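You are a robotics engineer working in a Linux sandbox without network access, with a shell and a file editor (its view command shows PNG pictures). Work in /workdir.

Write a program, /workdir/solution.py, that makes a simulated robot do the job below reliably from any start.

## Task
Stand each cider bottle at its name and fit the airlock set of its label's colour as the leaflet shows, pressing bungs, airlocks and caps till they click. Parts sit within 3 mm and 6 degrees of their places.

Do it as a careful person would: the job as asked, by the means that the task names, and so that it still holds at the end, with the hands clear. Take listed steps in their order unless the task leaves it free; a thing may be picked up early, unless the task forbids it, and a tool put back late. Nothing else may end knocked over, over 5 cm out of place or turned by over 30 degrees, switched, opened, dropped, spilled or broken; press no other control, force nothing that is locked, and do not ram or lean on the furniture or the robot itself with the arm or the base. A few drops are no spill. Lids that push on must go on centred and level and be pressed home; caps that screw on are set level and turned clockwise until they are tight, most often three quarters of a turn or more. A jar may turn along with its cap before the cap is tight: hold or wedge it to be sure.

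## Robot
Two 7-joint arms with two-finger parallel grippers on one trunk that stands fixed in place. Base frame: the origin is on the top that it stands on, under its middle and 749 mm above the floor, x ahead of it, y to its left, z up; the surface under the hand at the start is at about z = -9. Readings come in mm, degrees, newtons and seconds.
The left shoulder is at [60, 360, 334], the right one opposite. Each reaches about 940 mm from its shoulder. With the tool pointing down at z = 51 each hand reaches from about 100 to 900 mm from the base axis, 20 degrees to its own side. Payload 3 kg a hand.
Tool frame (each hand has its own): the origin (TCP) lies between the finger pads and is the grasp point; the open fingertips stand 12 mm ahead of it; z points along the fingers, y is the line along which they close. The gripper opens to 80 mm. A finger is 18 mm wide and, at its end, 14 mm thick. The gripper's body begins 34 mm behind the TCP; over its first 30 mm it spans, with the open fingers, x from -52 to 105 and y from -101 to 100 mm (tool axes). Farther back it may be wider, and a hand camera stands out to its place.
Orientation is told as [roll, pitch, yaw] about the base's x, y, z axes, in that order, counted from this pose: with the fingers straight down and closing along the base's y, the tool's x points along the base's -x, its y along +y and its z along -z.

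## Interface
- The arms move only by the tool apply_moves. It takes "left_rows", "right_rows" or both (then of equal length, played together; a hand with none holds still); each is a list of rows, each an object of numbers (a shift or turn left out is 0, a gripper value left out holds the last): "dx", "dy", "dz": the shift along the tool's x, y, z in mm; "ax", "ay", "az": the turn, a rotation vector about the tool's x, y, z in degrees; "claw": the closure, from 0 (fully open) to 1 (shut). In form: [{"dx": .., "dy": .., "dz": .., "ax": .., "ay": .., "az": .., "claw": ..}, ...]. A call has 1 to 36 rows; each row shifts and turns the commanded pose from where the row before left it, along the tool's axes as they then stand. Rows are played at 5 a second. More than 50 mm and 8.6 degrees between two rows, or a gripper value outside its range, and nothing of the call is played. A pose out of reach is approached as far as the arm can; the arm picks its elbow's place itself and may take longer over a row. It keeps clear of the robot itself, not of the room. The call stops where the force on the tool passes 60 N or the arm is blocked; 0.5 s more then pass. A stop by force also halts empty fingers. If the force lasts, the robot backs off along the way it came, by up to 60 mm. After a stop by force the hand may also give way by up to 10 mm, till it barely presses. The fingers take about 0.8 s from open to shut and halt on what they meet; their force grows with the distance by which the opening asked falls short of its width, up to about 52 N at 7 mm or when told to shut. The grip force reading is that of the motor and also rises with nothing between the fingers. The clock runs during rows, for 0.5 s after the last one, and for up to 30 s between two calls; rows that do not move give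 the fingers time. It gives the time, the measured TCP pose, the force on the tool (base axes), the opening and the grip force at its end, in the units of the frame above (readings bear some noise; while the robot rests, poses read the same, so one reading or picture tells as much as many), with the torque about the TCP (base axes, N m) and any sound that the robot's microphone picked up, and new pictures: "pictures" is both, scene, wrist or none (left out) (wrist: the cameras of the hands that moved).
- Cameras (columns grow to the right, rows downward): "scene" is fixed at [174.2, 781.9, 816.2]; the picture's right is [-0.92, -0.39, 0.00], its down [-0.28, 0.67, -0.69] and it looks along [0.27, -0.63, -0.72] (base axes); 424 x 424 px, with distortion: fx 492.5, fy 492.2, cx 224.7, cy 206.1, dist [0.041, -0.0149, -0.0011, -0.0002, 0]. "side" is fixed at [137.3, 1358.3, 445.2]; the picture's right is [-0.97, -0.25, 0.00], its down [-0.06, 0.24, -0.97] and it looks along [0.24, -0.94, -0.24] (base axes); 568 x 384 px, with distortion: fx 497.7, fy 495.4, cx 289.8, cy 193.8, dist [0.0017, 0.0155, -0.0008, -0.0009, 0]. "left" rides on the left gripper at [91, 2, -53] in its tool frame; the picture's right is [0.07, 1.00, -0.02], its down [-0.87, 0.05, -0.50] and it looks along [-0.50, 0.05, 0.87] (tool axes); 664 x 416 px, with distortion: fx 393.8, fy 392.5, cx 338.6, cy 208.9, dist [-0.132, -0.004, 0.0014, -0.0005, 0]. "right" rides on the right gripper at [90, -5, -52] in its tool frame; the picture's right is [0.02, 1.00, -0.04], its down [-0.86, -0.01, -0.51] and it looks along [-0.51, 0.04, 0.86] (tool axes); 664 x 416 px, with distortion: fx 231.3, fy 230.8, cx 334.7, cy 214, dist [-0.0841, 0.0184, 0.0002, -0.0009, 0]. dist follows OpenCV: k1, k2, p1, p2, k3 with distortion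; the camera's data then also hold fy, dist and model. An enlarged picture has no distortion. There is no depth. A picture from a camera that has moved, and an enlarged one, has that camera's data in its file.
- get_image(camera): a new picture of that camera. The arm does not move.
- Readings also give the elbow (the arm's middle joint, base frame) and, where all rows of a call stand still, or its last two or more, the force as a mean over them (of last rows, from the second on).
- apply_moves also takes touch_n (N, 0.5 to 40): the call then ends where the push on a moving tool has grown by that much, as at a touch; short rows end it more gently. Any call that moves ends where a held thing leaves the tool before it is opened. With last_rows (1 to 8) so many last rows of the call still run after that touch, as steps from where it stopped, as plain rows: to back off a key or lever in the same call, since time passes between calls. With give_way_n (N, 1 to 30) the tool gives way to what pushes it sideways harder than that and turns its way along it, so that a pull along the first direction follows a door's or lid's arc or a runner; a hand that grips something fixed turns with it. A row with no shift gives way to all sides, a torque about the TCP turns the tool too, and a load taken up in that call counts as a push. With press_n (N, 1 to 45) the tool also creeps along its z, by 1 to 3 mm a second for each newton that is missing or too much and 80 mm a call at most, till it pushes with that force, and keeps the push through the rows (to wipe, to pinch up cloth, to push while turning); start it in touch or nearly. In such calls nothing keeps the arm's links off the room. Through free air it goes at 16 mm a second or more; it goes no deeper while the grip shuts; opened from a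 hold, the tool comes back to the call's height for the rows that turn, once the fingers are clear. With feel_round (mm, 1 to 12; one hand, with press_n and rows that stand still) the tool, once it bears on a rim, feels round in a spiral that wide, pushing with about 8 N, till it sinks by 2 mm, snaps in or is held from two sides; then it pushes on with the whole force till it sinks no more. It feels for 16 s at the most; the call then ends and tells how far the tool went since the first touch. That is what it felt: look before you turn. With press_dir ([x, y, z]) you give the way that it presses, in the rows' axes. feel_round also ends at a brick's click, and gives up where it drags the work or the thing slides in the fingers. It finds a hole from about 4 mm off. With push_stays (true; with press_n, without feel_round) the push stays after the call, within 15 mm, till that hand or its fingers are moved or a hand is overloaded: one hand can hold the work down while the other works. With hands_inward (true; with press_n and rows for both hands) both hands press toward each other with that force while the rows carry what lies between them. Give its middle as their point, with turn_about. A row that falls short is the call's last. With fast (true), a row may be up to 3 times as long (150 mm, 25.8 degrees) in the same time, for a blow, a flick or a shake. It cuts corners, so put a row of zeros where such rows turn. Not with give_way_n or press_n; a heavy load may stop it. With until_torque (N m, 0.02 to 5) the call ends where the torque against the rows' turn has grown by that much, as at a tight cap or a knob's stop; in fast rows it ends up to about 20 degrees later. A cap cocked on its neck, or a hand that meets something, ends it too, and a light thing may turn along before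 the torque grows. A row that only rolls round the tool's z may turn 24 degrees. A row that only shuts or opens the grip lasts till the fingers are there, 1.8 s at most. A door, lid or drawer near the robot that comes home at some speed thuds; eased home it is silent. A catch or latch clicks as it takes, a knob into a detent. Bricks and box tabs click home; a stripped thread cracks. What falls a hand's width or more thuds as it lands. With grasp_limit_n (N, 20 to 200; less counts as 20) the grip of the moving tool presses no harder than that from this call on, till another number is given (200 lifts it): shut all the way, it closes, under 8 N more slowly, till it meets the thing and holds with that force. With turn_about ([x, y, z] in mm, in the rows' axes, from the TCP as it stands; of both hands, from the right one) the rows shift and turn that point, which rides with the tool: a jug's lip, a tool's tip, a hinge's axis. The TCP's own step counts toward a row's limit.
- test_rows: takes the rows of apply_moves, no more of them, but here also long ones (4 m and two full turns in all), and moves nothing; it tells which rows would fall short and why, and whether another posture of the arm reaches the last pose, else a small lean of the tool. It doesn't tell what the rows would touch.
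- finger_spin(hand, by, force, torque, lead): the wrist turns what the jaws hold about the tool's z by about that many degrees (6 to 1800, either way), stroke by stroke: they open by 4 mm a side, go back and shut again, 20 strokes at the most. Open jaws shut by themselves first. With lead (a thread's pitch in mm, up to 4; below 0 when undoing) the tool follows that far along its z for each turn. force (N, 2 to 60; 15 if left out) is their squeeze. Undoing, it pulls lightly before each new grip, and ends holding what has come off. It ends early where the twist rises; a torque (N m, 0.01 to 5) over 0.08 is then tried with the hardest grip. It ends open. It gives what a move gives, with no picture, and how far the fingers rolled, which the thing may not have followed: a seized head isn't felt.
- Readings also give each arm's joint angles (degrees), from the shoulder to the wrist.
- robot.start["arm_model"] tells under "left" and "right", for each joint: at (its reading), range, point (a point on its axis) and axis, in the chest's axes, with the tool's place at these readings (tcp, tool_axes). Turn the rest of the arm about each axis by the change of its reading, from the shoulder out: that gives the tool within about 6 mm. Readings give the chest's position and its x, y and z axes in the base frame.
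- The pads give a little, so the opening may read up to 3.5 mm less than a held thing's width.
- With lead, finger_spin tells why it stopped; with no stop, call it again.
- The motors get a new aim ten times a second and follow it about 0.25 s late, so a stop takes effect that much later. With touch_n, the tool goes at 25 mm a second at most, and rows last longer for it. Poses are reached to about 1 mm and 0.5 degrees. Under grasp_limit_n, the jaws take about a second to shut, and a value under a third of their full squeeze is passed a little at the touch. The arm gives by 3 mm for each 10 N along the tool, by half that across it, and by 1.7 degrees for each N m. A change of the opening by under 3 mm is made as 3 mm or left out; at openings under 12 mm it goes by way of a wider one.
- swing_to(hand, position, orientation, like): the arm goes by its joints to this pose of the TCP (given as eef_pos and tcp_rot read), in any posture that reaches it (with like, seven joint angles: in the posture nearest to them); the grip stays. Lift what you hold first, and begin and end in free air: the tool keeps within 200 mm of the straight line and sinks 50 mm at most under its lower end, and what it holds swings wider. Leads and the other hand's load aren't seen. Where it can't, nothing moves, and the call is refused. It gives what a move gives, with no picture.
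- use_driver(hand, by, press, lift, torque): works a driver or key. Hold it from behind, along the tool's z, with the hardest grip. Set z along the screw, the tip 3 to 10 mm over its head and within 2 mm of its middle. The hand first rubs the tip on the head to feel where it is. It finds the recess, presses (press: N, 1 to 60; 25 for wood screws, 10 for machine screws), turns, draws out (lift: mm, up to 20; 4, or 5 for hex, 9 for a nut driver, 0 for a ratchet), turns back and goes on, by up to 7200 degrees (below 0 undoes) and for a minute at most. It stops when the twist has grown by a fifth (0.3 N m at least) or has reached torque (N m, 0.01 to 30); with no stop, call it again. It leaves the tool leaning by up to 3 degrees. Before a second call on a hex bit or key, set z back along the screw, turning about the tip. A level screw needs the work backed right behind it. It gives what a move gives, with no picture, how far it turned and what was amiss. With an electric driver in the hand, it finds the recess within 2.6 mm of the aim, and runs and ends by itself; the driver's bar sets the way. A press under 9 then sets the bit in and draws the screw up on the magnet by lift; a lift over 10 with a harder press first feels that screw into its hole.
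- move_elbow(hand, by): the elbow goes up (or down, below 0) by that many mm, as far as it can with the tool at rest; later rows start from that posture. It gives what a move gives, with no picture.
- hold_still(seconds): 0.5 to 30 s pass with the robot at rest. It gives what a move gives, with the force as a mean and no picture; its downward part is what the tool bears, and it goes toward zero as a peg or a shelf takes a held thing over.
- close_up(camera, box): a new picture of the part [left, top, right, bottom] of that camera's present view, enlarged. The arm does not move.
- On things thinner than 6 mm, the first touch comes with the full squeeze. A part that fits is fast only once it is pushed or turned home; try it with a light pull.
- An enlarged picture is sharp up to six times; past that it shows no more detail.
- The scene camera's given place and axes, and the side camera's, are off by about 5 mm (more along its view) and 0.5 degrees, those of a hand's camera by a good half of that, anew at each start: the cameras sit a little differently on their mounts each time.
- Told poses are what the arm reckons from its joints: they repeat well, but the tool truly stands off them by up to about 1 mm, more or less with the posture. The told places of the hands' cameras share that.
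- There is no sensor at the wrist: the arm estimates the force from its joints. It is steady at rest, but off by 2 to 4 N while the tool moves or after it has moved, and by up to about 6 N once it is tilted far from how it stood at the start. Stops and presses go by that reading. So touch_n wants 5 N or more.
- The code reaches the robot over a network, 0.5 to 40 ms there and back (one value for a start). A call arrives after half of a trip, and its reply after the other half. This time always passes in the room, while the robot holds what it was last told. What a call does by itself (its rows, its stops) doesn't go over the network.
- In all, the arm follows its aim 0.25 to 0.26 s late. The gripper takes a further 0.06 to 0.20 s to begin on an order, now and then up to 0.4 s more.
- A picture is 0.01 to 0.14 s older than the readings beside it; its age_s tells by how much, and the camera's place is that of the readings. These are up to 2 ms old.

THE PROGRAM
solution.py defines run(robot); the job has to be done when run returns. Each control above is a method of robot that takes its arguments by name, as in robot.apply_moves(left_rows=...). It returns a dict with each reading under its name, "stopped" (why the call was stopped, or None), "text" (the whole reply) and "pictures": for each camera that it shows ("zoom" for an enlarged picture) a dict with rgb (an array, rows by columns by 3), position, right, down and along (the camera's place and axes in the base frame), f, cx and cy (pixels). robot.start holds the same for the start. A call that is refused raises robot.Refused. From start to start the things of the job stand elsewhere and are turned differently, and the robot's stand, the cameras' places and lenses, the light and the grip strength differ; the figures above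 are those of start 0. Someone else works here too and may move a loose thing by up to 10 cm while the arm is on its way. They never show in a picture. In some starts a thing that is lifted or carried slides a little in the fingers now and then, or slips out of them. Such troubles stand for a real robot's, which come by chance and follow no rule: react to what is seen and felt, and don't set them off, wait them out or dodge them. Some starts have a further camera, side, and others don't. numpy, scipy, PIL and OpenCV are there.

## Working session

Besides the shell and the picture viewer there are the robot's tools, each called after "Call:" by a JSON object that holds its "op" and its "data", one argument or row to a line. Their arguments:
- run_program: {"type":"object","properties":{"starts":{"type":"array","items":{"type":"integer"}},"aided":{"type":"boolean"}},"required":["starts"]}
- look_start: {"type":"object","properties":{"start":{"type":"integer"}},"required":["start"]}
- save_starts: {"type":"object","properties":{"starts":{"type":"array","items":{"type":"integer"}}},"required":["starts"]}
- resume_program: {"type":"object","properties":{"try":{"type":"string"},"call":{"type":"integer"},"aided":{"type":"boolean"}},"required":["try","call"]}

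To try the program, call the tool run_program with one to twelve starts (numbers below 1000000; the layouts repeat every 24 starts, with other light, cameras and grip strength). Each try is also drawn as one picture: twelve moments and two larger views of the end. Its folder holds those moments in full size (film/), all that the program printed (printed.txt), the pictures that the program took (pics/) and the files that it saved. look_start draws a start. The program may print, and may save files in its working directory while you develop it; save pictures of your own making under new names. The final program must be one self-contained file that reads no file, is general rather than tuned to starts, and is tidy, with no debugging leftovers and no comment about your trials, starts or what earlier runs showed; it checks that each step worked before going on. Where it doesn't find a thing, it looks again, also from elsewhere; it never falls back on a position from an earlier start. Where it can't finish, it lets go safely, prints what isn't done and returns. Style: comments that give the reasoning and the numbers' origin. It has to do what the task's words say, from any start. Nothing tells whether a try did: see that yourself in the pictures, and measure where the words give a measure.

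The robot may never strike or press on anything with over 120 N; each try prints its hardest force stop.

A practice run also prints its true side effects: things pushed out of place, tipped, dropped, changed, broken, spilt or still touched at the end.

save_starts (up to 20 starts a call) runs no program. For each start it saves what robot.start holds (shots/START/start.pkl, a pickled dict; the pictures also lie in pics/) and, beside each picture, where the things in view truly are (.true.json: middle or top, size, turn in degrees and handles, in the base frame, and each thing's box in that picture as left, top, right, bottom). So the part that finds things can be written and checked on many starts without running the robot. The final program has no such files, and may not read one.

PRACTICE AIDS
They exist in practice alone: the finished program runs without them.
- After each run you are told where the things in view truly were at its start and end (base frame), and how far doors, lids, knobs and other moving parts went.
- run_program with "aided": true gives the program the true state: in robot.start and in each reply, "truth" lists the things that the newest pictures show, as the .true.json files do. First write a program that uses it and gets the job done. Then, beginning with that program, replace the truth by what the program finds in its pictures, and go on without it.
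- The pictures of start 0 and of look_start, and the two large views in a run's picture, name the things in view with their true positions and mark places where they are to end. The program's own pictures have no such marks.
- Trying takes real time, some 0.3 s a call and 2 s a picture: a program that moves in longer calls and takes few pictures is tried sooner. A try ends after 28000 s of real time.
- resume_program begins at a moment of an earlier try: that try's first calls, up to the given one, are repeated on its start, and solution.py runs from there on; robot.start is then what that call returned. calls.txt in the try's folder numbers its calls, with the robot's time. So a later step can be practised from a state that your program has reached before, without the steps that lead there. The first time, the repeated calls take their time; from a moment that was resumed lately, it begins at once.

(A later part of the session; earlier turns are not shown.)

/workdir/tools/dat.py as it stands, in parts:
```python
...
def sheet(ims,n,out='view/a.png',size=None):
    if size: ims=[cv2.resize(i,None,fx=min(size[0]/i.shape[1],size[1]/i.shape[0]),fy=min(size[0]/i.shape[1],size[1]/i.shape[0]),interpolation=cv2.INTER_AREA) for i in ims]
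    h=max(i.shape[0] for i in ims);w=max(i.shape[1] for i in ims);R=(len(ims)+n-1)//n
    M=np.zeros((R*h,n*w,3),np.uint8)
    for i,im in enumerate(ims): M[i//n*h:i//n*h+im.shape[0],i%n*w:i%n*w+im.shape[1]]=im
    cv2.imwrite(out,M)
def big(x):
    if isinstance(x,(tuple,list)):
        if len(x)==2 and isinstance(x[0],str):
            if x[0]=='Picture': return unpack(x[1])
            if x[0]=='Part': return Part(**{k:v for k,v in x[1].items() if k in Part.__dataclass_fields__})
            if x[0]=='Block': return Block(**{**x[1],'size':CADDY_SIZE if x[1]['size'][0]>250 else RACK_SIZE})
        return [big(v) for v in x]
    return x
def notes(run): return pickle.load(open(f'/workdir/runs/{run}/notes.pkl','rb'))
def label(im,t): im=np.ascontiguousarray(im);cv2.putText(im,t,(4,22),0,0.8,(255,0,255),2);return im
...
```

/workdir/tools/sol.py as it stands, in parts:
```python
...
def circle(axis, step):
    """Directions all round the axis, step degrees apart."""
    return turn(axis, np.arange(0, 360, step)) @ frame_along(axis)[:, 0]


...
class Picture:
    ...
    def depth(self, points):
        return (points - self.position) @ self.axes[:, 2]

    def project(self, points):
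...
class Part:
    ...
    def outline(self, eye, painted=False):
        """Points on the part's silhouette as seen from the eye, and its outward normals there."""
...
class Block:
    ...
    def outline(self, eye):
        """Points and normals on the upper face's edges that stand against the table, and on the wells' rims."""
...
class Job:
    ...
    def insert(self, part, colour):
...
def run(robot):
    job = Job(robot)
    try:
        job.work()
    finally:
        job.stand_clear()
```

Call:
{"op": "run_program", "data": {
  "starts": [2018,2021,2023,2031,2032,2033,2034,2035,2036,2039,1020,1021],
  "aided": true
}}

```text
start 2018: the program ran to its end; ended at 1215 s after 993 calls; force stops 0; side effects: none; picture: runs/034_start2018/film.png
truly, at the start (base frame, mm): bottle caddy middle [196.0, 151.0, 14.0], turned -174.0 degrees; apple cider bottle middle [227.0, 301.0, 72.0], turned 97.0 degrees; airlock bell middle [550.0, 267.0, 15.0], turned -164.0 degrees; pear cider bottle middle [350.0, 423.0, 72.0], turned -104.0 degrees; airlock bell middle [389.0, 35.0, 15.0], turned -81.0 degrees; cherry cider bottle middle [400.0, 211.0, 72.0], turned -99.0 degrees; airlock bell middle [567.0, -93.0, 15.0], turned -81.0 degrees; green bung middle [364.0, -121.0, 11.0], turned -56.0 degrees; green airlock middle [325.0, -430.0, 15.0], turned 24.0 degrees; green airlock cap middle [300.0, -200.0, 5.0], turned 103.0 degrees; yellow bung middle [242.0, -127.0, 11.0], turned 115.0 degrees; yellow airlock middle [443.0, -67.0, 15.0], turned -22.0 degrees; yellow airlock cap middle [236.0, -309.0, 5.0], turned -95.0 degrees; red bung middle [221.0, -197.0, 11.0], turned -107.0 degrees; red airlock middle [370.0, -235.0, 15.0], turned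 36.0 degrees; red airlock cap middle [91.0, -228.0, 5.0], turned -160.0 degrees
truly, at the end (base frame, mm): bottle caddy middle [197.0, 152.0, 14.0], turned -174.0 degrees; apple cider bottle middle [293.0, 162.0, 80.0], turned 96.0 degrees; airlock bell middle [194.0, 152.0, 194.0], turned -49.0 degrees; pear cider bottle middle [196.0, 151.0, 80.0], turned -45.0 degrees; airlock bell middle [295.0, 162.0, 194.0], turned -84.0 degrees; cherry cider bottle middle [99.0, 143.0, 80.0], turned -55.0 degrees; airlock bell middle [99.0, 144.0, 194.0], turned -71.0 degrees; green bung middle [293.0, 162.0, 152.0], turned 5.0 degrees; green airlock middle [293.0, 162.0, 184.0], turned -5.0 degrees; green airlock cap middle [293.0, 162.0, 222.0], turned 85.0 degrees; yellow bung middle [196.0, 151.0, 152.0], turned 52.0 degrees; yellow airlock middle [196.0, 151.0, 184.0], turned -45.0 degrees; yellow airlock cap middle [196.0, 151.0, 222.0], turned -175.0 degrees; red bung middle [99.0, 143.0, 152.0], turned -32.0 degrees; red airlock middle [99.0, 143.0, 184.0], turned -105.0 degrees; red airlock cap middle [99.0, 143.0, 222.0], turned 91.0 degrees

start 2021: the program ran to its end; ended at 1177 s after 944 calls; force stops 0; side effects: none; picture: runs/034_start2021/film.png
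truly, at the start (base frame, mm): bottle caddy middle [254.0, 175.0, 8.0], turned -7.0 degrees; apple cider bottle middle [354.0, 470.0, 66.0], turned -44.0 degrees; airlock bell middle [381.0, -121.0, 9.0], turned -6.0 degrees; pear cider bottle middle [236.0, 421.0, 66.0], turned -27.0 degrees; airlock bell middle [469.0, 40.0, 9.0], turned -84.0 degrees; cherry cider bottle middle [438.0, 365.0, 66.0], turned 164.0 degrees; airlock bell middle [408.0, -166.0, 9.0], turned -78.0 degrees; green bung middle [170.0, -238.0, 5.0], turned 2.0 degrees; green airlock middle [481.0, -379.0, 9.0], turned -155.0 degrees; green airlock cap middle [249.0, -221.0, -2.0], turned 44.0 degrees; yellow bung middle [268.0, 0.0, 5.0], turned -176.0 degrees; yellow airlock middle [543.0, -90.0, 41.0], turned -163.0 degrees; yellow airlock cap middle [357.0, -433.0, -2.0], turned -126.0 degrees; red bung middle [415.0, 275.0, 5.0], turned -50.0 degrees; red airlock middle [375.0, -261.0, 9.0], turned -93.0 degrees; red airlock cap middle [67.0, -220.0, -2.0], turned 124.0 degrees
truly, at the end (base frame, mm): bottle caddy middle [254.0, 175.0, 8.0], turned -7.0 degrees; apple cider bottle middle [158.0, 188.0, 73.0], turned -16.0 degrees; airlock bell middle [254.0, 177.0, 188.0], turned -27.0 degrees; pear cider bottle middle [255.0, 176.0, 73.0], turned 33.0 degrees; airlock bell middle [158.0, 188.0, 188.0], turned 166.0 degrees; cherry cider bottle middle [352.0, 165.0, 73.0], turned -52.0 degrees; airlock bell middle [352.0, 165.0, 188.0], turned -58.0 degrees; green bung middle [158.0, 188.0, 146.0], turned -97.0 degrees; green airlock middle [158.0, 188.0, 178.0], turned -125.0 degrees; green airlock cap middle [158.0, 188.0, 216.0], turned -6.0 degrees; yellow bung middle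 [255.0, 176.0, 146.0], turned -114.0 degrees; yellow airlock middle [255.0, 176.0, 178.0], turned -42.0 degrees; yellow airlock cap middle [255.0, 176.0, 216.0], turned -107.0 degrees; red bung middle [352.0, 165.0, 146.0], turned -111.0 degrees; red airlock middle [352.0, 165.0, 178.0], turned 0.0 degrees; red airlock cap middle [352.0, 165.0, 216.0], turned 63.0 degrees

start 2023: the program ran to its end; ended at 1056 s after 887 calls; force stops 0; side effects: none; picture: runs/034_start2023/film.png
truly, at the start (base frame, mm): bottle caddy middle [394.0, 66.0, 9.0], turned -4.0 degrees; apple cider bottle middle [347.0, 509.0, 63.0], turned -34.0 degrees; airlock bell middle [316.0, -18.0, 10.0], turned 98.0 degrees; pear cider bottle middle [420.0, 384.0, 63.0], turned 37.0 degrees; airlock bell middle [409.0, -13.0, 10.0], turned 18.0 degrees; cherry cider bottle middle [148.0, 262.0, 63.0], turned 4.0 degrees; airlock bell middle [148.0, 68.0, 10.0], turned -132.0 degrees; green bung middle [442.0, 256.0, 6.0], turned 98.0 degrees; green airlock middle [375.0, -331.0, 9.0], turned -46.0 degrees; green airlock cap middle [163.0, -256.0, -1.0], turned -173.0 degrees; yellow bung middle [240.0, -122.0, 6.0], turned 90.0 degrees; yellow airlock middle [358.0, -77.0, 9.0], turned -82.0 degrees; yellow airlock cap middle [294.0, -240.0, -1.0], turned 21.0 degrees; red bung middle [122.0, -25.0, 6.0], turned -43.0 degrees; red airlock middle [507.0, -108.0, 9.0], turned 95.0 degrees; red airlock cap middle [102.0, -195.0, -1.0], turned -170.0 degrees
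truly, at the end (base frame, mm): bottle caddy middle [395.0, 66.0, 9.0], turned -4.0 degrees; apple cider bottle middle [302.0, 72.0, 71.0], turned -114.0 degrees; airlock bell middle [488.0, 61.0, 179.0], turned 72.0 degrees; pear cider bottle middle [395.0, 66.0, 71.0], turned -102.0 degrees; airlock bell middle [395.0, 65.0, 179.0], turned 120.0 degrees; cherry cider bottle middle [488.0, 60.0, 71.0], turned 24.0 degrees; airlock bell middle [301.0, 73.0, 179.0], turned 167.0 degrees; green bung middle [302.0, 72.0, 140.0], turned 59.0 degrees; green airlock middle [302.0, 72.0, 170.0], turned 40.0 degrees; green airlock cap middle [302.0, 72.0, 206.0], turned 96.0 degrees; yellow bung middle [395.0, 66.0, 140.0], turned 20.0 degrees; yellow airlock middle [395.0, 66.0, 170.0], turned -54.0 degrees; yellow airlock cap middle [395.0, 66.0, 206.0], turned 0.0 degrees; red bung middle [488.0, 60.0, 140.0], turned -31.0 degrees; red airlock middle [488.0, 60.0, 170.0], turned -59.0 degrees; red airlock cap middle [488.0, 60.0, 206.0], turned 150.0 degrees

start 2031: the program ran to its end; ended at 1068 s after 882 calls; force stops 0; side effects: none; picture: runs/034_start2031/film.png
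truly, at the start (base frame, mm): bottle caddy middle [220.0, 130.0, 14.0], turned 81.0 degrees; apple cider bottle middle [319.0, 376.0, 69.0], turned 158.0 degrees; airlock bell middle [330.0, -5.0, 15.0], turned 35.0 degrees; pear cider bottle middle [501.0, 283.0, 69.0], turned 75.0 degrees; airlock bell middle [391.0, -47.0, 15.0], turned -46.0 degrees; cherry cider bottle middle [396.0, 476.0, 69.0], turned 113.0 degrees; airlock bell middle [53.0, -90.0, 15.0], turned 92.0 degrees; green bung middle [304.0, 98.0, 11.0], turned -112.0 degrees; green airlock middle [324.0, -220.0, 15.0], turned -169.0 degrees; green airlock cap middle [155.0, -160.0, 5.0], turned -20.0 degrees; yellow bung middle [287.0, -96.0, 11.0], turned -83.0 degrees; yellow airlock middle [369.0, -124.0, 15.0], turned -120.0 degrees; yellow airlock cap middle [260.0, -268.0, 5.0], turned -64.0 degrees; red bung middle [484.0, 130.0, 11.0], turned 16.0 degrees; red airlock middle [483.0, -134.0, 15.0], turned -23.0 degrees; red airlock cap middle [275.0, -175.0, 5.0], turned -102.0 degrees
truly, at the end (base frame, mm): bottle caddy middle [220.0, 131.0, 14.0], turned 81.0 degrees; apple cider bottle middle [203.0, 38.0, 76.0], turned -124.0 degrees; airlock bell middle [221.0, 132.0, 185.0], turned 36.0 degrees; pear cider bottle middle [221.0, 131.0, 76.0], turned -25.0 degrees; airlock bell middle [204.0, 40.0, 185.0], turned -64.0 degrees; cherry cider bottle middle [235.0, 223.0, 76.0], turned 77.0 degrees; airlock bell middle [236.0, 225.0, 185.0], turned 109.0 degrees; green bung middle [203.0, 38.0, 145.0], turned -55.0 degrees; green airlock middle [203.0, 38.0, 176.0], turned -28.0 degrees; green airlock cap middle [203.0, 38.0, 212.0], turned -20.0 degrees; yellow bung middle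 [221.0, 131.0, 145.0], turned -90.0 degrees; yellow airlock middle [221.0, 131.0, 176.0], turned 139.0 degrees; yellow airlock cap middle [221.0, 131.0, 212.0], turned 145.0 degrees; red bung middle [235.0, 223.0, 145.0], turned 19.0 degrees; red airlock middle [235.0, 223.0, 176.0], turned 17.0 degrees; red airlock cap middle [235.0, 223.0, 212.0], turned -172.0 degrees

start 2032: the program ran to its end; ended at 1035 s after 843 calls; force stops 0; side effects: none; picture: runs/034_start2032/film.png
truly, at the start (base frame, mm): bottle caddy middle [207.0, 107.0, 7.0], turned -103.0 degrees; apple cider bottle middle [338.0, 412.0, 65.0], turned -79.0 degrees; airlock bell middle [359.0, 167.0, 8.0], turned -92.0 degrees; pear cider bottle middle [506.0, 547.0, 65.0], turned -73.0 degrees; airlock bell middle [195.0, -142.0, 8.0], turned 171.0 degrees; cherry cider bottle middle [512.0, 303.0, 65.0], turned -116.0 degrees; airlock bell middle [140.0, -79.0, 8.0], turned -144.0 degrees; green bung middle [374.0, 340.0, 5.0], turned 149.0 degrees; green airlock middle [538.0, -202.0, 8.0], turned -73.0 degrees; green airlock cap middle [197.0, -248.0, -2.0], turned -131.0 degrees; yellow bung middle [313.0, 19.0, 5.0], turned -106.0 degrees; yellow airlock middle [434.0, -13.0, 8.0], turned -64.0 degrees; yellow airlock cap middle [33.0, -178.0, -2.0], turned -111.0 degrees; red bung middle [357.0, -19.0, 5.0], turned 5.0 degrees; red airlock middle [452.0, -221.0, 8.0], turned 52.0 degrees; red airlock cap middle [273.0, -198.0, -2.0], turned -129.0 degrees
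truly, at the end (base frame, mm): bottle caddy middle [207.0, 108.0, 7.0], turned -103.0 degrees; apple cider bottle middle [229.0, 204.0, 73.0], turned -17.0 degrees; airlock bell middle [206.0, 109.0, 187.0], turned -1.0 degrees; pear cider bottle middle [206.0, 107.0, 73.0], turned -133.0 degrees; airlock bell middle [229.0, 203.0, 187.0], turned 151.0 degrees; cherry cider bottle middle [184.0, 14.0, 73.0], turned -176.0 degrees; airlock bell middle [184.0, 13.0, 187.0], turned -123.0 degrees; green bung middle [229.0, 204.0, 145.0], turned 149.0 degrees; green airlock middle [229.0, 204.0, 177.0], turned 9.0 degrees; green airlock cap middle [229.0, 204.0, 216.0], turned 129.0 degrees; yellow bung middle [206.0, 107.0, 145.0], turned -102.0 degrees; yellow airlock middle [206.0, 107.0, 177.0], turned 20.0 degrees; yellow airlock cap middle [206.0, 107.0, 216.0], turned 169.0 degrees; red bung middle [184.0, 14.0, 145.0], turned 174.0 degrees; red airlock middle [184.0, 14.0, 177.0], turned -36.0 degrees; red airlock cap middle [184.0, 14.0, 216.0], turned 49.0 degrees

start 2033: the program ran to its end; ended at 1337 s after 1117 calls; force stops 0; side effects: none; picture: runs/034_start2033/film.png
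truly, at the start (base frame, mm): bottle caddy middle [266.0, 173.0, 8.0], turned -127.0 degrees; apple cider bottle middle [316.0, 399.0, 63.0], turned -144.0 degrees; airlock bell middle [233.0, -48.0, 9.0], turned 96.0 degrees; pear cider bottle middle [448.0, 302.0, 63.0], turned -69.0 degrees; airlock bell middle [204.0, 377.0, 9.0], turned 54.0 degrees; cherry cider bottle middle [360.0, 520.0, 63.0], turned 18.0 degrees; airlock bell middle [184.0, 4.0, 9.0], turned -84.0 degrees; green bung middle [249.0, -94.0, 5.0], turned -121.0 degrees; green airlock middle [365.0, -148.0, 39.0], turned -53.0 degrees; green airlock cap middle [105.0, -200.0, -2.0], turned -154.0 degrees; yellow bung middle [471.0, -150.0, 5.0], turned 35.0 degrees; yellow airlock middle [436.0, -23.0, 8.0], turned -39.0 degrees; yellow airlock cap middle [223.0, -177.0, -2.0], turned -91.0 degrees; red bung middle [520.0, 531.0, 5.0], turned -5.0 degrees; red airlock middle [344.0, -206.0, 39.0], turned 28.0 degrees; red airlock cap middle [211.0, -238.0, -2.0], turned 59.0 degrees
truly, at the end (base frame, mm): bottle caddy middle [266.0, 173.0, 8.0], turned -127.0 degrees; apple cider bottle middle [321.0, 248.0, 70.0], turned -114.0 degrees; airlock bell middle [266.0, 174.0, 180.0], turned 106.0 degrees; pear cider bottle middle [266.0, 173.0, 70.0], turned 10.0 degrees; airlock bell middle [212.0, 98.0, 180.0], turned -7.0 degrees; cherry cider bottle middle [210.0, 98.0, 70.0], turned -62.0 degrees; airlock bell middle [323.0, 248.0, 180.0], turned 7.0 degrees; green bung middle [321.0, 248.0, 140.0], turned 167.0 degrees; green airlock middle [321.0, 248.0, 171.0], turned 55.0 degrees; green airlock cap middle [321.0, 248.0, 207.0], turned 135.0 degrees; yellow bung middle [266.0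, 173.0, 140.0], turned -14.0 degrees; yellow airlock middle [266.0, 173.0, 171.0], turned 20.0 degrees; yellow airlock cap middle [266.0, 173.0, 207.0], turned -70.0 degrees; red bung middle [210.0, 98.0, 140.0], turned -75.0 degrees; red airlock middle [210.0, 98.0, 171.0], turned 8.0 degrees; red airlock cap middle [210.0, 98.0, 207.0], turned -39.0 degrees

start 2034: the program ran to its end; ended at 907 s after 758 calls; force stops 0; side effects: none; picture: runs/034_start2034/film.png
truly, at the start (base frame, mm): bottle caddy middle [265.0, -223.0, 14.0], turned -46.0 degrees; apple cider bottle middle [256.0, 66.0, 73.0], turned 54.0 degrees; airlock bell middle [433.0, -221.0, 15.0], turned 165.0 degrees; pear cider bottle middle [209.0, 168.0, 73.0], turned -71.0 degrees; airlock bell middle [310.0, -416.0, 15.0], turned 12.0 degrees; cherry cider bottle middle [404.0, 162.0, 73.0], turned 73.0 degrees; airlock bell middle [415.0, -158.0, 15.0], turned 118.0 degrees; green bung middle [265.0, -395.0, 11.0], turned -73.0 degrees; green airlock middle [729.0, -361.0, 15.0], turned -161.0 degrees; green airlock cap middle [214.0, -598.0, 4.0], turned -4.0 degrees; yellow bung middle [260.0, -497.0, 11.0], turned -88.0 degrees; yellow airlock middle [511.0, -339.0, 15.0], turned 42.0 degrees; yellow airlock cap middle [356.0, -545.0, 4.0], turned -20.0 degrees; red bung middle [395.0, -4.0, 11.0], turned -94.0 degrees; red airlock middle [598.0, -459.0, 15.0], turned 109.0 degrees; red airlock cap middle [375.0, -387.0, 4.0], turned 45.0 degrees
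truly, at the end (base frame, mm): bottle caddy middle [265.0, -224.0, 14.0], turned -46.0 degrees; apple cider bottle middle [196.0, -153.0, 81.0], turned 114.0 degrees; airlock bell middle [332.0, -298.0, 198.0], turned 97.0 degrees; pear cider bottle middle [264.0, -224.0, 81.0], turned -20.0 degrees; airlock bell middle [265.0, -226.0, 198.0], turned 67.0 degrees; cherry cider bottle middle [334.0, -297.0, 81.0], turned 113.0 degrees; airlock bell middle [415.0, -158.0, 15.0], turned 118.0 degrees; green bung middle [196.0, -153.0, 155.0], turned 47.0 degrees; green airlock middle [729.0, -361.0, 15.0], turned -161.0 degrees; green airlock cap middle [214.0, -598.0, 4.0], turned -4.0 degrees; yellow bung middle [264.0, -224.0, 155.0], turned -29.0 degrees; yellow airlock middle [264.0, -224.0, 188.0], turned 51.0 degrees; yellow airlock cap middle [264.0, -224.0, 228.0], turned 41.0 degrees; red bung middle [334.0, -297.0, 155.0], turned -23.0 degrees; red airlock middle [334.0, -297.0, 188.0], turned -148.0 degrees; red airlock cap middle [334.0, -297.0, 228.0], turned 115.0 degrees

start 2035: the program ran to its end; ended at 1050 s after 873 calls; force stops 0; side effects: none; picture: runs/034_start2035/film.png
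truly, at the start (base frame, mm): bottle caddy middle [222.0, 122.0, 9.0], turned 77.0 degrees; apple cider bottle middle [246.0, 387.0, 68.0], turned -155.0 degrees; airlock bell middle [123.0, -174.0, 10.0], turned 176.0 degrees; pear cider bottle middle [401.0, 307.0, 68.0], turned 170.0 degrees; airlock bell middle [436.0, 363.0, 10.0], turned 67.0 degrees; cherry cider bottle middle [302.0, 504.0, 68.0], turned -136.0 degrees; airlock bell middle [486.0, 419.0, 10.0], turned 144.0 degrees; green bung middle [318.0, 125.0, 7.0], turned -86.0 degrees; green airlock middle [344.0, -221.0, 10.0], turned -170.0 degrees; green airlock cap middle [117.0, -242.0, 0.0], turned 64.0 degrees; yellow bung middle [109.0, -38.0, 7.0], turned 74.0 degrees; yellow airlock middle [479.0, -17.0, 43.0], turned 135.0 degrees; yellow airlock cap middle [210.0, -186.0, 0.0], turned 137.0 degrees; red bung middle [257.0, -83.0, 7.0], turned -25.0 degrees; red airlock middle [371.0, -53.0, 10.0], turned 77.0 degrees; red airlock cap middle [388.0, -284.0, 0.0], turned 129.0 degrees
truly, at the end (base frame, mm): bottle caddy middle [223.0, 123.0, 9.0], turned 77.0 degrees; apple cider bottle middle [200.0, 26.0, 75.0], turned -95.0 degrees; airlock bell middle [247.0, 219.0, 191.0], turned 137.0 degrees; pear cider bottle middle [223.0, 124.0, 75.0], turned 171.0 degrees; airlock bell middle [201.0, 25.0, 191.0], turned 8.0 degrees; cherry cider bottle middle [246.0, 219.0, 75.0], turned 164.0 degrees; airlock bell middle [222.0, 124.0, 191.0], turned 98.0 degrees; green bung middle [200.0, 26.0, 148.0], turned -36.0 degrees; green airlock middle [200.0, 26.0, 181.0], turned -40.0 degrees; green airlock cap middle [200.0, 26.0, 220.0], turned 4.0 degrees; yellow bung middle [223.0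, 124.0, 148.0], turned 166.0 degrees; yellow airlock middle [223.0, 124.0, 181.0], turned -175.0 degrees; yellow airlock cap middle [223.0, 124.0, 220.0], turned 97.0 degrees; red bung middle [246.0, 219.0, 148.0], turned -4.0 degrees; red airlock middle [246.0, 219.0, 181.0], turned 0.0 degrees; red airlock cap middle [246.0, 219.0, 220.0], turned 89.0 degrees

start 2036: the program ran to its end; ended at 955 s after 834 calls; force stops 0; side effects: none; picture: runs/034_start2036/film.png
truly, at the start (base frame, mm): bottle caddy middle [392.0, 170.0, 15.0], turned 84.0 degrees; apple cider bottle middle [544.0, 388.0, 71.0], turned -67.0 degrees; airlock bell middle [457.0, 2.0, 16.0], turned -77.0 degrees; pear cider bottle middle [337.0, 559.0, 71.0], turned -9.0 degrees; airlock bell middle [77.0, -101.0, 16.0], turned 135.0 degrees; cherry cider bottle middle [276.0, 313.0, 71.0], turned 110.0 degrees; airlock bell middle [238.0, 53.0, 16.0], turned 103.0 degrees; green bung middle [291.0, 225.0, 12.0], turned -101.0 degrees; green airlock middle [310.0, -303.0, 15.0], turned -96.0 degrees; green airlock cap middle [327.0, -43.0, 5.0], turned 106.0 degrees; yellow bung middle [315.0, 381.0, 12.0], turned 56.0 degrees; yellow airlock middle [228.0, -124.0, 15.0], turned 81.0 degrees; yellow airlock cap middle [54.0, -158.0, 5.0], turned 39.0 degrees; red bung middle [234.0, -21.0, 12.0], turned -5.0 degrees; red airlock middle [322.0, -192.0, 15.0], turned 126.0 degrees; red airlock cap middle [179.0, -154.0, 5.0], turned -89.0 degrees
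truly, at the end (base frame, mm): bottle caddy middle [392.0, 170.0, 15.0], turned 84.0 degrees; apple cider bottle middle [382.0, 77.0, 79.0], turned 173.0 degrees; airlock bell middle [380.0, 78.0, 190.0], turned -128.0 degrees; pear cider bottle middle [393.0, 170.0, 79.0], turned -69.0 degrees; airlock bell middle [403.0, 266.0, 190.0], turned -164.0 degrees; cherry cider bottle middle [402.0, 265.0, 79.0], turned 71.0 degrees; airlock bell middle [393.0, 170.0, 190.0], turned -157.0 degrees; green bung middle [382.0, 77.0, 149.0], turned 32.0 degrees; green airlock middle [382.0, 77.0, 181.0], turned -10.0 degrees; green airlock cap middle [382.0, 77.0, 218.0], turned 136.0 degrees; yellow bung middle [393.0, 170.0, 149.0], turned 135.0 degrees; yellow airlock middle [393.0, 170.0, 181.0], turned -10.0 degrees; yellow airlock cap middle [393.0, 170.0, 218.0], turned -50.0 degrees; red bung middle [402.0, 265.0, 149.0], turned -27.0 degrees; red airlock middle [402.0, 265.0, 181.0], turned 10.0 degrees; red airlock cap middle [402.0, 265.0, 218.0], turned 52.0 degrees

start 2039: the program ran to its end; ended at 1049 s after 868 calls; force stops 0; side effects: none; picture: runs/034_start2039/film.png
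truly, at the start (base frame, mm): bottle caddy middle [319.0, 135.0, 6.0], turned -99.0 degrees; apple cider bottle middle [317.0, 506.0, 64.0], turned 123.0 degrees; airlock bell middle [335.0, -131.0, 7.0], turned 119.0 degrees; pear cider bottle middle [338.0, 345.0, 64.0], turned -83.0 degrees; airlock bell middle [503.0, 87.0, 7.0], turned -103.0 degrees; cherry cider bottle middle [171.0, 273.0, 64.0], turned 73.0 degrees; airlock bell middle [142.0, 40.0, 7.0], turned 14.0 degrees; green bung middle [103.0, -208.0, 3.0], turned -118.0 degrees; green airlock middle [278.0, -403.0, 7.0], turned 32.0 degrees; green airlock cap middle [328.0, -215.0, -4.0], turned -113.0 degrees; yellow bung middle [499.0, 251.0, 3.0], turned 30.0 degrees; yellow airlock middle [470.0, 42.0, 7.0], turned 122.0 degrees; yellow airlock cap middle [243.0, -315.0, -4.0], turned -109.0 degrees; red bung middle [488.0, -97.0, 3.0], turned -160.0 degrees; red airlock middle [241.0, -118.0, 7.0], turned -83.0 degrees; red airlock cap middle [169.0, -240.0, -4.0], turned -107.0 degrees
truly, at the end (base frame, mm): bottle caddy middle [320.0, 135.0, 6.0], turned -99.0 degrees; apple cider bottle middle [334.0, 233.0, 72.0], turned 82.0 degrees; airlock bell middle [321.0, 136.0, 186.0], turned -129.0 degrees; pear cider bottle middle [321.0, 136.0, 72.0], turned 117.0 degrees; airlock bell middle [335.0, 234.0, 186.0], turned -65.0 degrees; cherry cider bottle middle [304.0, 39.0, 72.0], turned 85.0 degrees; airlock bell middle [304.0, 39.0, 186.0], turned -15.0 degrees; green bung middle [334.0, 233.0, 144.0], turned -166.0 degrees; green airlock middle [334.0, 233.0, 176.0], turned -10.0 degrees; green airlock cap middle [334.0, 233.0, 215.0], turned 27.0 degrees; yellow bung middle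 [321.0, 136.0, 144.0], turned -1.0 degrees; yellow airlock middle [321.0, 136.0, 176.0], turned -22.0 degrees; yellow airlock cap middle [321.0, 136.0, 215.0], turned 171.0 degrees; red bung middle [304.0, 39.0, 144.0], turned -87.0 degrees; red airlock middle [304.0, 39.0, 176.0], turned -20.0 degrees; red airlock cap middle [304.0, 39.0, 215.0], turned -176.0 degrees

start 1020: the program ran to its end; ended at 1157 s after 937 calls; force stops 0; side effects: none; picture: runs/034_start1020/film.png
truly, at the start (base frame, mm): bottle caddy middle [212.0, -101.0, 12.0], turned -3.0 degrees; apple cider bottle middle [183.0, 233.0, 68.0], turned 38.0 degrees; airlock bell middle [280.0, -249.0, 13.0], turned -35.0 degrees; pear cider bottle middle [448.0, 11.0, 68.0], turned 107.0 degrees; airlock bell middle [424.0, -72.0, 13.0], turned 146.0 degrees; cherry cider bottle middle [193.0, 81.0, 68.0], turned 32.0 degrees; airlock bell middle [352.0, -289.0, 13.0], turned -26.0 degrees; green bung middle [49.0, -498.0, 9.0], turned -51.0 degrees; green airlock middle [371.0, -613.0, 13.0], turned -61.0 degrees; green airlock cap middle [361.0, -396.0, 3.0], turned -83.0 degrees; yellow bung middle [215.0, -402.0, 9.0], turned 130.0 degrees; yellow airlock middle [492.0, -397.0, 44.0], turned 1.0 degrees; yellow airlock cap middle [285.0, -625.0, 3.0], turned 103.0 degrees; red bung middle [363.0, -489.0, 9.0], turned 27.0 degrees; red airlock middle [460.0, -468.0, 12.0], turned -159.0 degrees; red airlock cap middle [61.0, -606.0, 3.0], turned -129.0 degrees
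truly, at the end (base frame, mm): bottle caddy middle [212.0, -101.0, 12.0], turned -3.0 degrees; apple cider bottle middle [119.0, -97.0, 76.0], turned 118.0 degrees; airlock bell middle [118.0, -96.0, 186.0], turned 97.0 degrees; pear cider bottle middle [212.0, -101.0, 76.0], turned 96.0 degrees; airlock bell middle [309.0, -104.0, 186.0], turned -74.0 degrees; cherry cider bottle middle [308.0, -105.0, 76.0], turned 22.0 degrees; airlock bell middle [212.0, -101.0, 186.0], turned -5.0 degrees; green bung middle [119.0, -97.0, 146.0], turned 38.0 degrees; green airlock middle [119.0, -97.0, 177.0], turned 90.0 degrees; green airlock cap middle [119.0, -97.0, 214.0], turned 107.0 degrees; yellow bung middle [212.0, -101.0, 146.0], turned 68.0 degrees; yellow airlock middle [212.0, -101.0, 177.0], turned 42.0 degrees; yellow airlock cap middle [212.0, -101.0, 214.0], turned -147.0 degrees; red bung middle [308.0, -105.0, 146.0], turned 108.0 degrees; red airlock middle [308.0, -105.0, 177.0], turned -8.0 degrees; red airlock cap middle [308.0, -105.0, 214.0], turned 1.0 degrees

start 1021: the program ran to its end; ended at 1404 s after 1146 calls; force stops 0; side effects: none; picture: runs/034_start1021/film.png
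truly, at the start (base frame, mm): bottle caddy middle [206.0, 92.0, 14.0], turned -86.0 degrees; apple cider bottle middle [195.0, 409.0, 72.0], turned 77.0 degrees; airlock bell middle [349.0, 221.0, 15.0], turned -112.0 degrees; pear cider bottle middle [390.0, 336.0, 72.0], turned -109.0 degrees; airlock bell middle [352.0, -50.0, 15.0], turned -151.0 degrees; cherry cider bottle middle [282.0, 529.0, 72.0], turned -48.0 degrees; airlock bell middle [499.0, 155.0, 15.0], turned 179.0 degrees; green bung middle [375.0, 171.0, 11.0], turned 74.0 degrees; green airlock middle [472.0, -317.0, 14.0], turned -84.0 degrees; green airlock cap middle [189.0, -233.0, 4.0], turned 104.0 degrees; yellow bung middle [108.0, -71.0, 11.0], turned -172.0 degrees; yellow airlock middle [536.0, -15.0, 14.0], turned 110.0 degrees; yellow airlock cap middle [336.0, -253.0, 4.0], turned -15.0 degrees; red bung middle [195.0, -141.0, 11.0], turned 63.0 degrees; red airlock middle [442.0, -86.0, 47.0], turned 40.0 degrees; red airlock cap middle [367.0, -162.0, 4.0], turned -54.0 degrees
truly, at the end (base frame, mm): bottle caddy middle [206.0, 92.0, 14.0], turned -86.0 degrees; apple cider bottle middle [199.0, 188.0, 79.0], turned 109.0 degrees; airlock bell middle [205.0, 92.0, 194.0], turned 138.0 degrees; pear cider bottle middle [205.0, 92.0, 79.0], turned 29.0 degrees; airlock bell middle [198.0, 188.0, 194.0], turned 142.0 degrees; cherry cider bottle middle [214.0, -5.0, 79.0], turned 9.0 degrees; airlock bell middle [214.0, -7.0, 194.0], turned 119.0 degrees; green bung middle [199.0, 188.0, 152.0], turned 64.0 degrees; green airlock middle [199.0, 188.0, 184.0], turned -20.0 degrees; green airlock cap middle [199.0, 188.0, 222.0], turned 19.0 degrees; yellow bung middle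 [205.0, 92.0, 152.0], turned -142.0 degrees; yellow airlock middle [205.0, 92.0, 184.0], turned -14.0 degrees; yellow airlock cap middle [205.0, 92.0, 222.0], turned -65.0 degrees; red bung middle [214.0, -5.0, 152.0], turned 126.0 degrees; red airlock middle [214.0, -5.0, 184.0], turned 108.0 degrees; red airlock cap middle [214.0, -5.0, 222.0], turned -89.0 degrees
```

```bash
cd /workdir; W=1300 python3 tools/sm.py runs/034_*; python3 tools/recon.py 034_start2034 034_start2033
```

```text
== start1020 s0.945 cal0.99/16 rack0.97 min0.2 DONE3 ref0 cpu71: #6 examine yellow airlock 3 0.81 [492.9 -397.6 44.4] [-0. 0. 1.] | #21 meas r-bottle 0 0.59 err[-2 -2 -1] pr[-1 -1 0] t0 | g-bung r10.9/-49* | r-airlock r8.7/0*
== start1021 s0.975 cal0.99/16 rack0.96 min0.31 DONE3 ref0 cpu106: #6 examine red airlock 3 0.67 [443.1 -86.1 46.5] [0. -0. 1.] | 241 apply r 282.5 [389.2 338.2 189. ] w 0.0 stopped in row 5 (right hand): held thing left | !yellow bottle is not in fingers. | #10 examine yellow bottle 3 0.83 [389.5 335.8 70.4] [0. -0. 1.] | #12 meas y-bottle 0 0.85 err[-1 2 -2] pr[-2 2 -2] t0 | 327 swing l 389.6 [338.1 469.6 195.8] w 0.0 stopped (left hand): held thing left tool | !red bottle is not in fingers. | #27 examine red bottle 3 0.75 [284.9 567.1 29. ] [-0.4 0.9 -0. ] | r-bottle l6.8/-90* | #30 load r-bottle 48.7 0.78 err[-3 6 -6] pr[0 1 0] t0 | #31 load r-bottle 1.8 0.74 err[-9 3 -3] pr[-8 4 0] t48 | !red bottle is not where it was. | #35 examine red bottle 3 0.74 [395.9 88.3 28.4] [-0.9 0.5 0. ] | r-bottle l2.7/-90* | #38 load r-bottle 36.3 0.78 err[-1 1 -6] pr[1 0 1] t0 | #39 load r-bottle 15.7 0.7 err[-9 6 -10] pr[-5 3 -2] t37 | #40 load r-bottle 0.9 0.71 err[-8 5 -14] pr[-7 4 -13] t52 | !red bottle is not where it was. | #44 examine red bottle 3 0.75 [390.2 88.2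 28.2] [-0.9 0.5 0. ] | r-bottle l2.7/-90* | #70 meas g-bung 0 0.99 err[-1 2 -2] pr[-1 1 -2] t0 | #106 load w-bell 0.4 0.41 err[0 1 -1] pr[0 1 -1] t-0 | #113 load w-bell [1. 0. -0.] 0.7 0.24 | #139 meas g-cap 0 1.0 err[-2 2 -2] pr[-1 1 -2] t0 | !red cap is not where it was. | #144 examine red
== start2018 s0.972 cal0.99/14 rack1.0 min0.7 DONE3 ref3 cpu92: g-airlock r8.1/75* | !green airlock is not where it was. | #64 examine green airlock 3 0.93 [276.1 -446. 15. ] [-0.9 -0.4 -0. ] | g-airlock r8.1/90* | r-airlock l9.7/90* | #84 FELT [0.4 -1. 1.8] | #119 load g-cap 2.4 0.98 err[0 1 0] pr[0 0 4] t2 | !hand did not get down to red cap.
== start2021 s0.973 cal0.99/16 rack0.98 min0.19 DONE3 ref0 cpu88: #6 examine yellow airlock 3 0.77 [543.4 -89.2 41.6] [0. -0. 1.] | #16 load g-bottle 9.7 0.53 err[-6 2 -1] pr[-15 9 -1] t16 | #17 load g-bottle 0.6 0.54 err[-5 2 0] pr[-6 3 0] t7 | #19 FELT [-4.6 -1.7 23.9] | !green bottle did not find its seat. | #20 load g-bottle 4.5 0.57 err[0 1 0] pr[-2 4 1] t6 | !there is no clear way for arm. | #21 load g-bottle 0.2 0.5 err[0 0 -1] pr[-1 1 0] t2 | #32 load r-bottle 4.9 0.76 err[-1 -1 2] pr[5 3 1] t5 | #52 meas g-bung 0 1.0 err[-1 2 -1] pr[-1 1 -2] t0 | g-airlock r12.6/-90*
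== start2023 s0.924 cal0.99/16 rack1.0 min0.7 DONE3 ref0 cpu72: y-airlock r8.0/-90* | #62 load y-airlock 0.4 0.79 err[-2 1 1] pr[0 0 0] t1
== start2031 s0.926 cal1.0/16 rack0.96 min0.66 DONE3 ref0 cpu86: 285 apply l 328.4 [397.6 477.3 185.1] w 0.0 stopped in row 5 (left hand): held thing left t | !red bottle is not in fingers. | #22 examine red bottle 3 0.82 [338.7 555.7 28.2] [-0.6 0.8 -0. ] | r-bottle l4.2/-90* | 550 apply l 643.7 [358.1 -143.7 67.7] w 0.0 stopped in row 5 (left hand): held thing left | !yellow airlock is not in fingers. | #69 examine yellow airlock 3 0.71 [409.4 -153. 15.3] [-0.5 -0.9 -0. ] | g-airlock l8.0/90* | #78 load g-airlock 0.6 0.88 err[0 0 0] pr[0 0 4] t0
== start2032 s0.974 cal1.0/16 rack1.0 min0.65 DONE3 ref0 cpu72: r-airlock l7.8/90* | #98 meas y-cap 0 1.0 err[-2 0 -2] pr[0 1 -2] t0
== start2033 s0.935 cal0.99/14 rack0.95 min0.35 DONE3 ref0 cpu99: #6 examine green airlock 3 0.7 [365.9 -148.7 39.3] [-0. 0. 1.] | #8 examine red airlock 3 0.66 [344.3 -206.6 39.3] [-0. 0. 1.] | #47 meas g-bung 0 1.0 err[-1 2 -2] pr[0 1 -2] t0 | #59 load g-airlock 46.7 0.8 err[-2 2 10] pr[0 0 1] t-0 | #60 load g-airlock 0.5 0.85 err[7 -2 10] pr[7 -1 4] t47 | #61 load g-airlock 0.1 0.83 err[7 -2 13] pr[8 -2 11] t47 | !green bung is not seen where it was. x2 | #63 load g-airlock 0.1 0.86 err[5 -6 13] pr[5 -5 13] t47 | #65 load g-airlock 0.1 0.88 err[8 3 12] pr[8 3 13] t47 | #69 examine green airlock 3 0.89 [400. -353.1 7.7] [0.9 0.5 -0. ] | y-airlock l9.5/-75* | w-bell l10.5/-55* | #127 meas y-cap 0 1.0 err[-2 1 -2] pr[0 0 -2] t0
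== start2034 s0.997 cal0.99/14 rack1.0 min0.59 DONE2 ref0 cpu61: !no hand can get at green airlock and bring it to its pla x14 | APPLE: NOT DONE: AIRLOCK, BELL, CAP.
== start2035 s0.984 cal0.99/16 rack0.97 min0.2 DONE3 ref3 cpu71: #6 examine yellow airlock 3 0.69 [478.6 -16.2 43.3] [-0. 0. 1.] | y-bung l10.7/-49* | !arm did not get where it was sent. | g-cap l14.1/27 | !hand did not get down to green cap. | g-cap l20.0/27 | !green cap is not where it was. | #115 examine green cap 3 0.86 [171.9 -274.1 -0.7] [-0. 0. 1.]
== start2036 s0.950 cal0.99/16 rack1.0 min0.69 DONE3 ref0 cpu60: 
== start2039 s0.977 cal0.99/16 rack1.0 min0.63 DONE3 ref0 cpu69: y-airlock r8.9/90* | #113 meas r-cap 0 1.0 err[2 -2 -2] pr[0 -1 -2] t0
```

View /workdir/view/a.png

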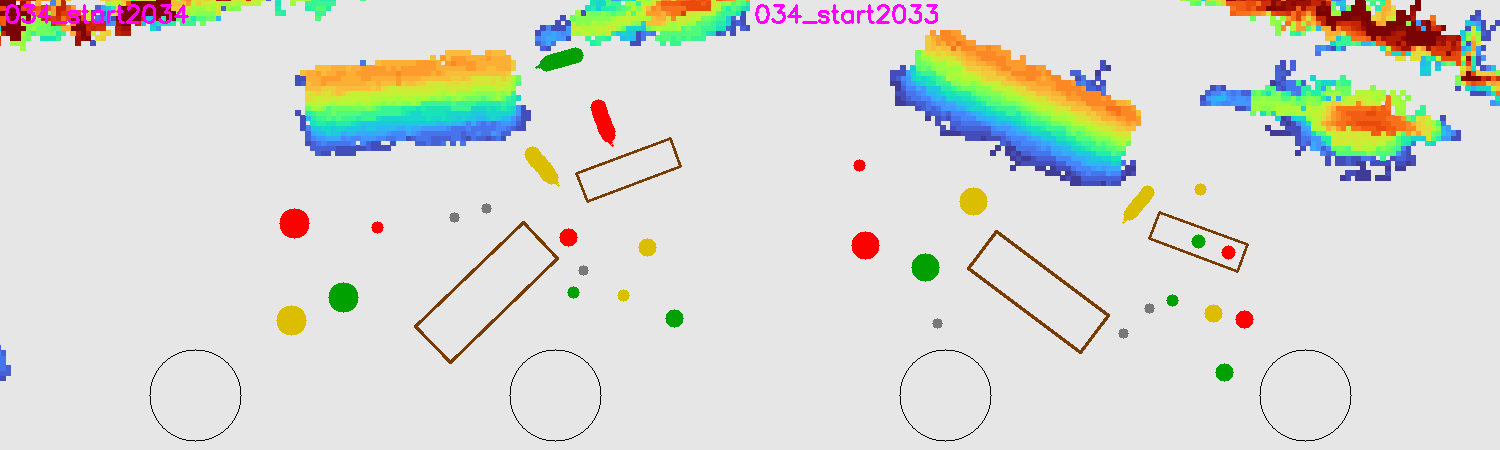

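```bash
cd /workdir && cat > tools/showl.py <<'E'
import sys;sys.path.insert(0,'/workdir/tools')
from dat import *
ims=[];N=None
for a in sys.argv[1:]:
    if 'start' in a: run=a;N=notes(run);continue
    tag,d,tr=N[int(a)];d=big(d);pic=d[0]
    im=pic.rgb[:,:,::-1].copy();im[pic.hidden]=im[pic.hidden]*(1,.8,.8)
    for t,c in zip(d[1:3],((255,255,0),(255,0,255))):
        P=t.outline(pic.position)[0];P=P[pic.depth(P)>20]
        for u in pic.project(P): cv2.circle(im,(int(u[0]*4),int(u[1]*4)),7,c,-1,cv2.LINE_AA,2)
    ims.append(label(im,f'{run[4:]} {a} {tag}'))
sheet(ims,3,size=(500,400))
E
python3 tools/showl.py 034_start1021 30 38 113 034_start2033 59 034_start2021 16 17
```

```text
(no output)
```

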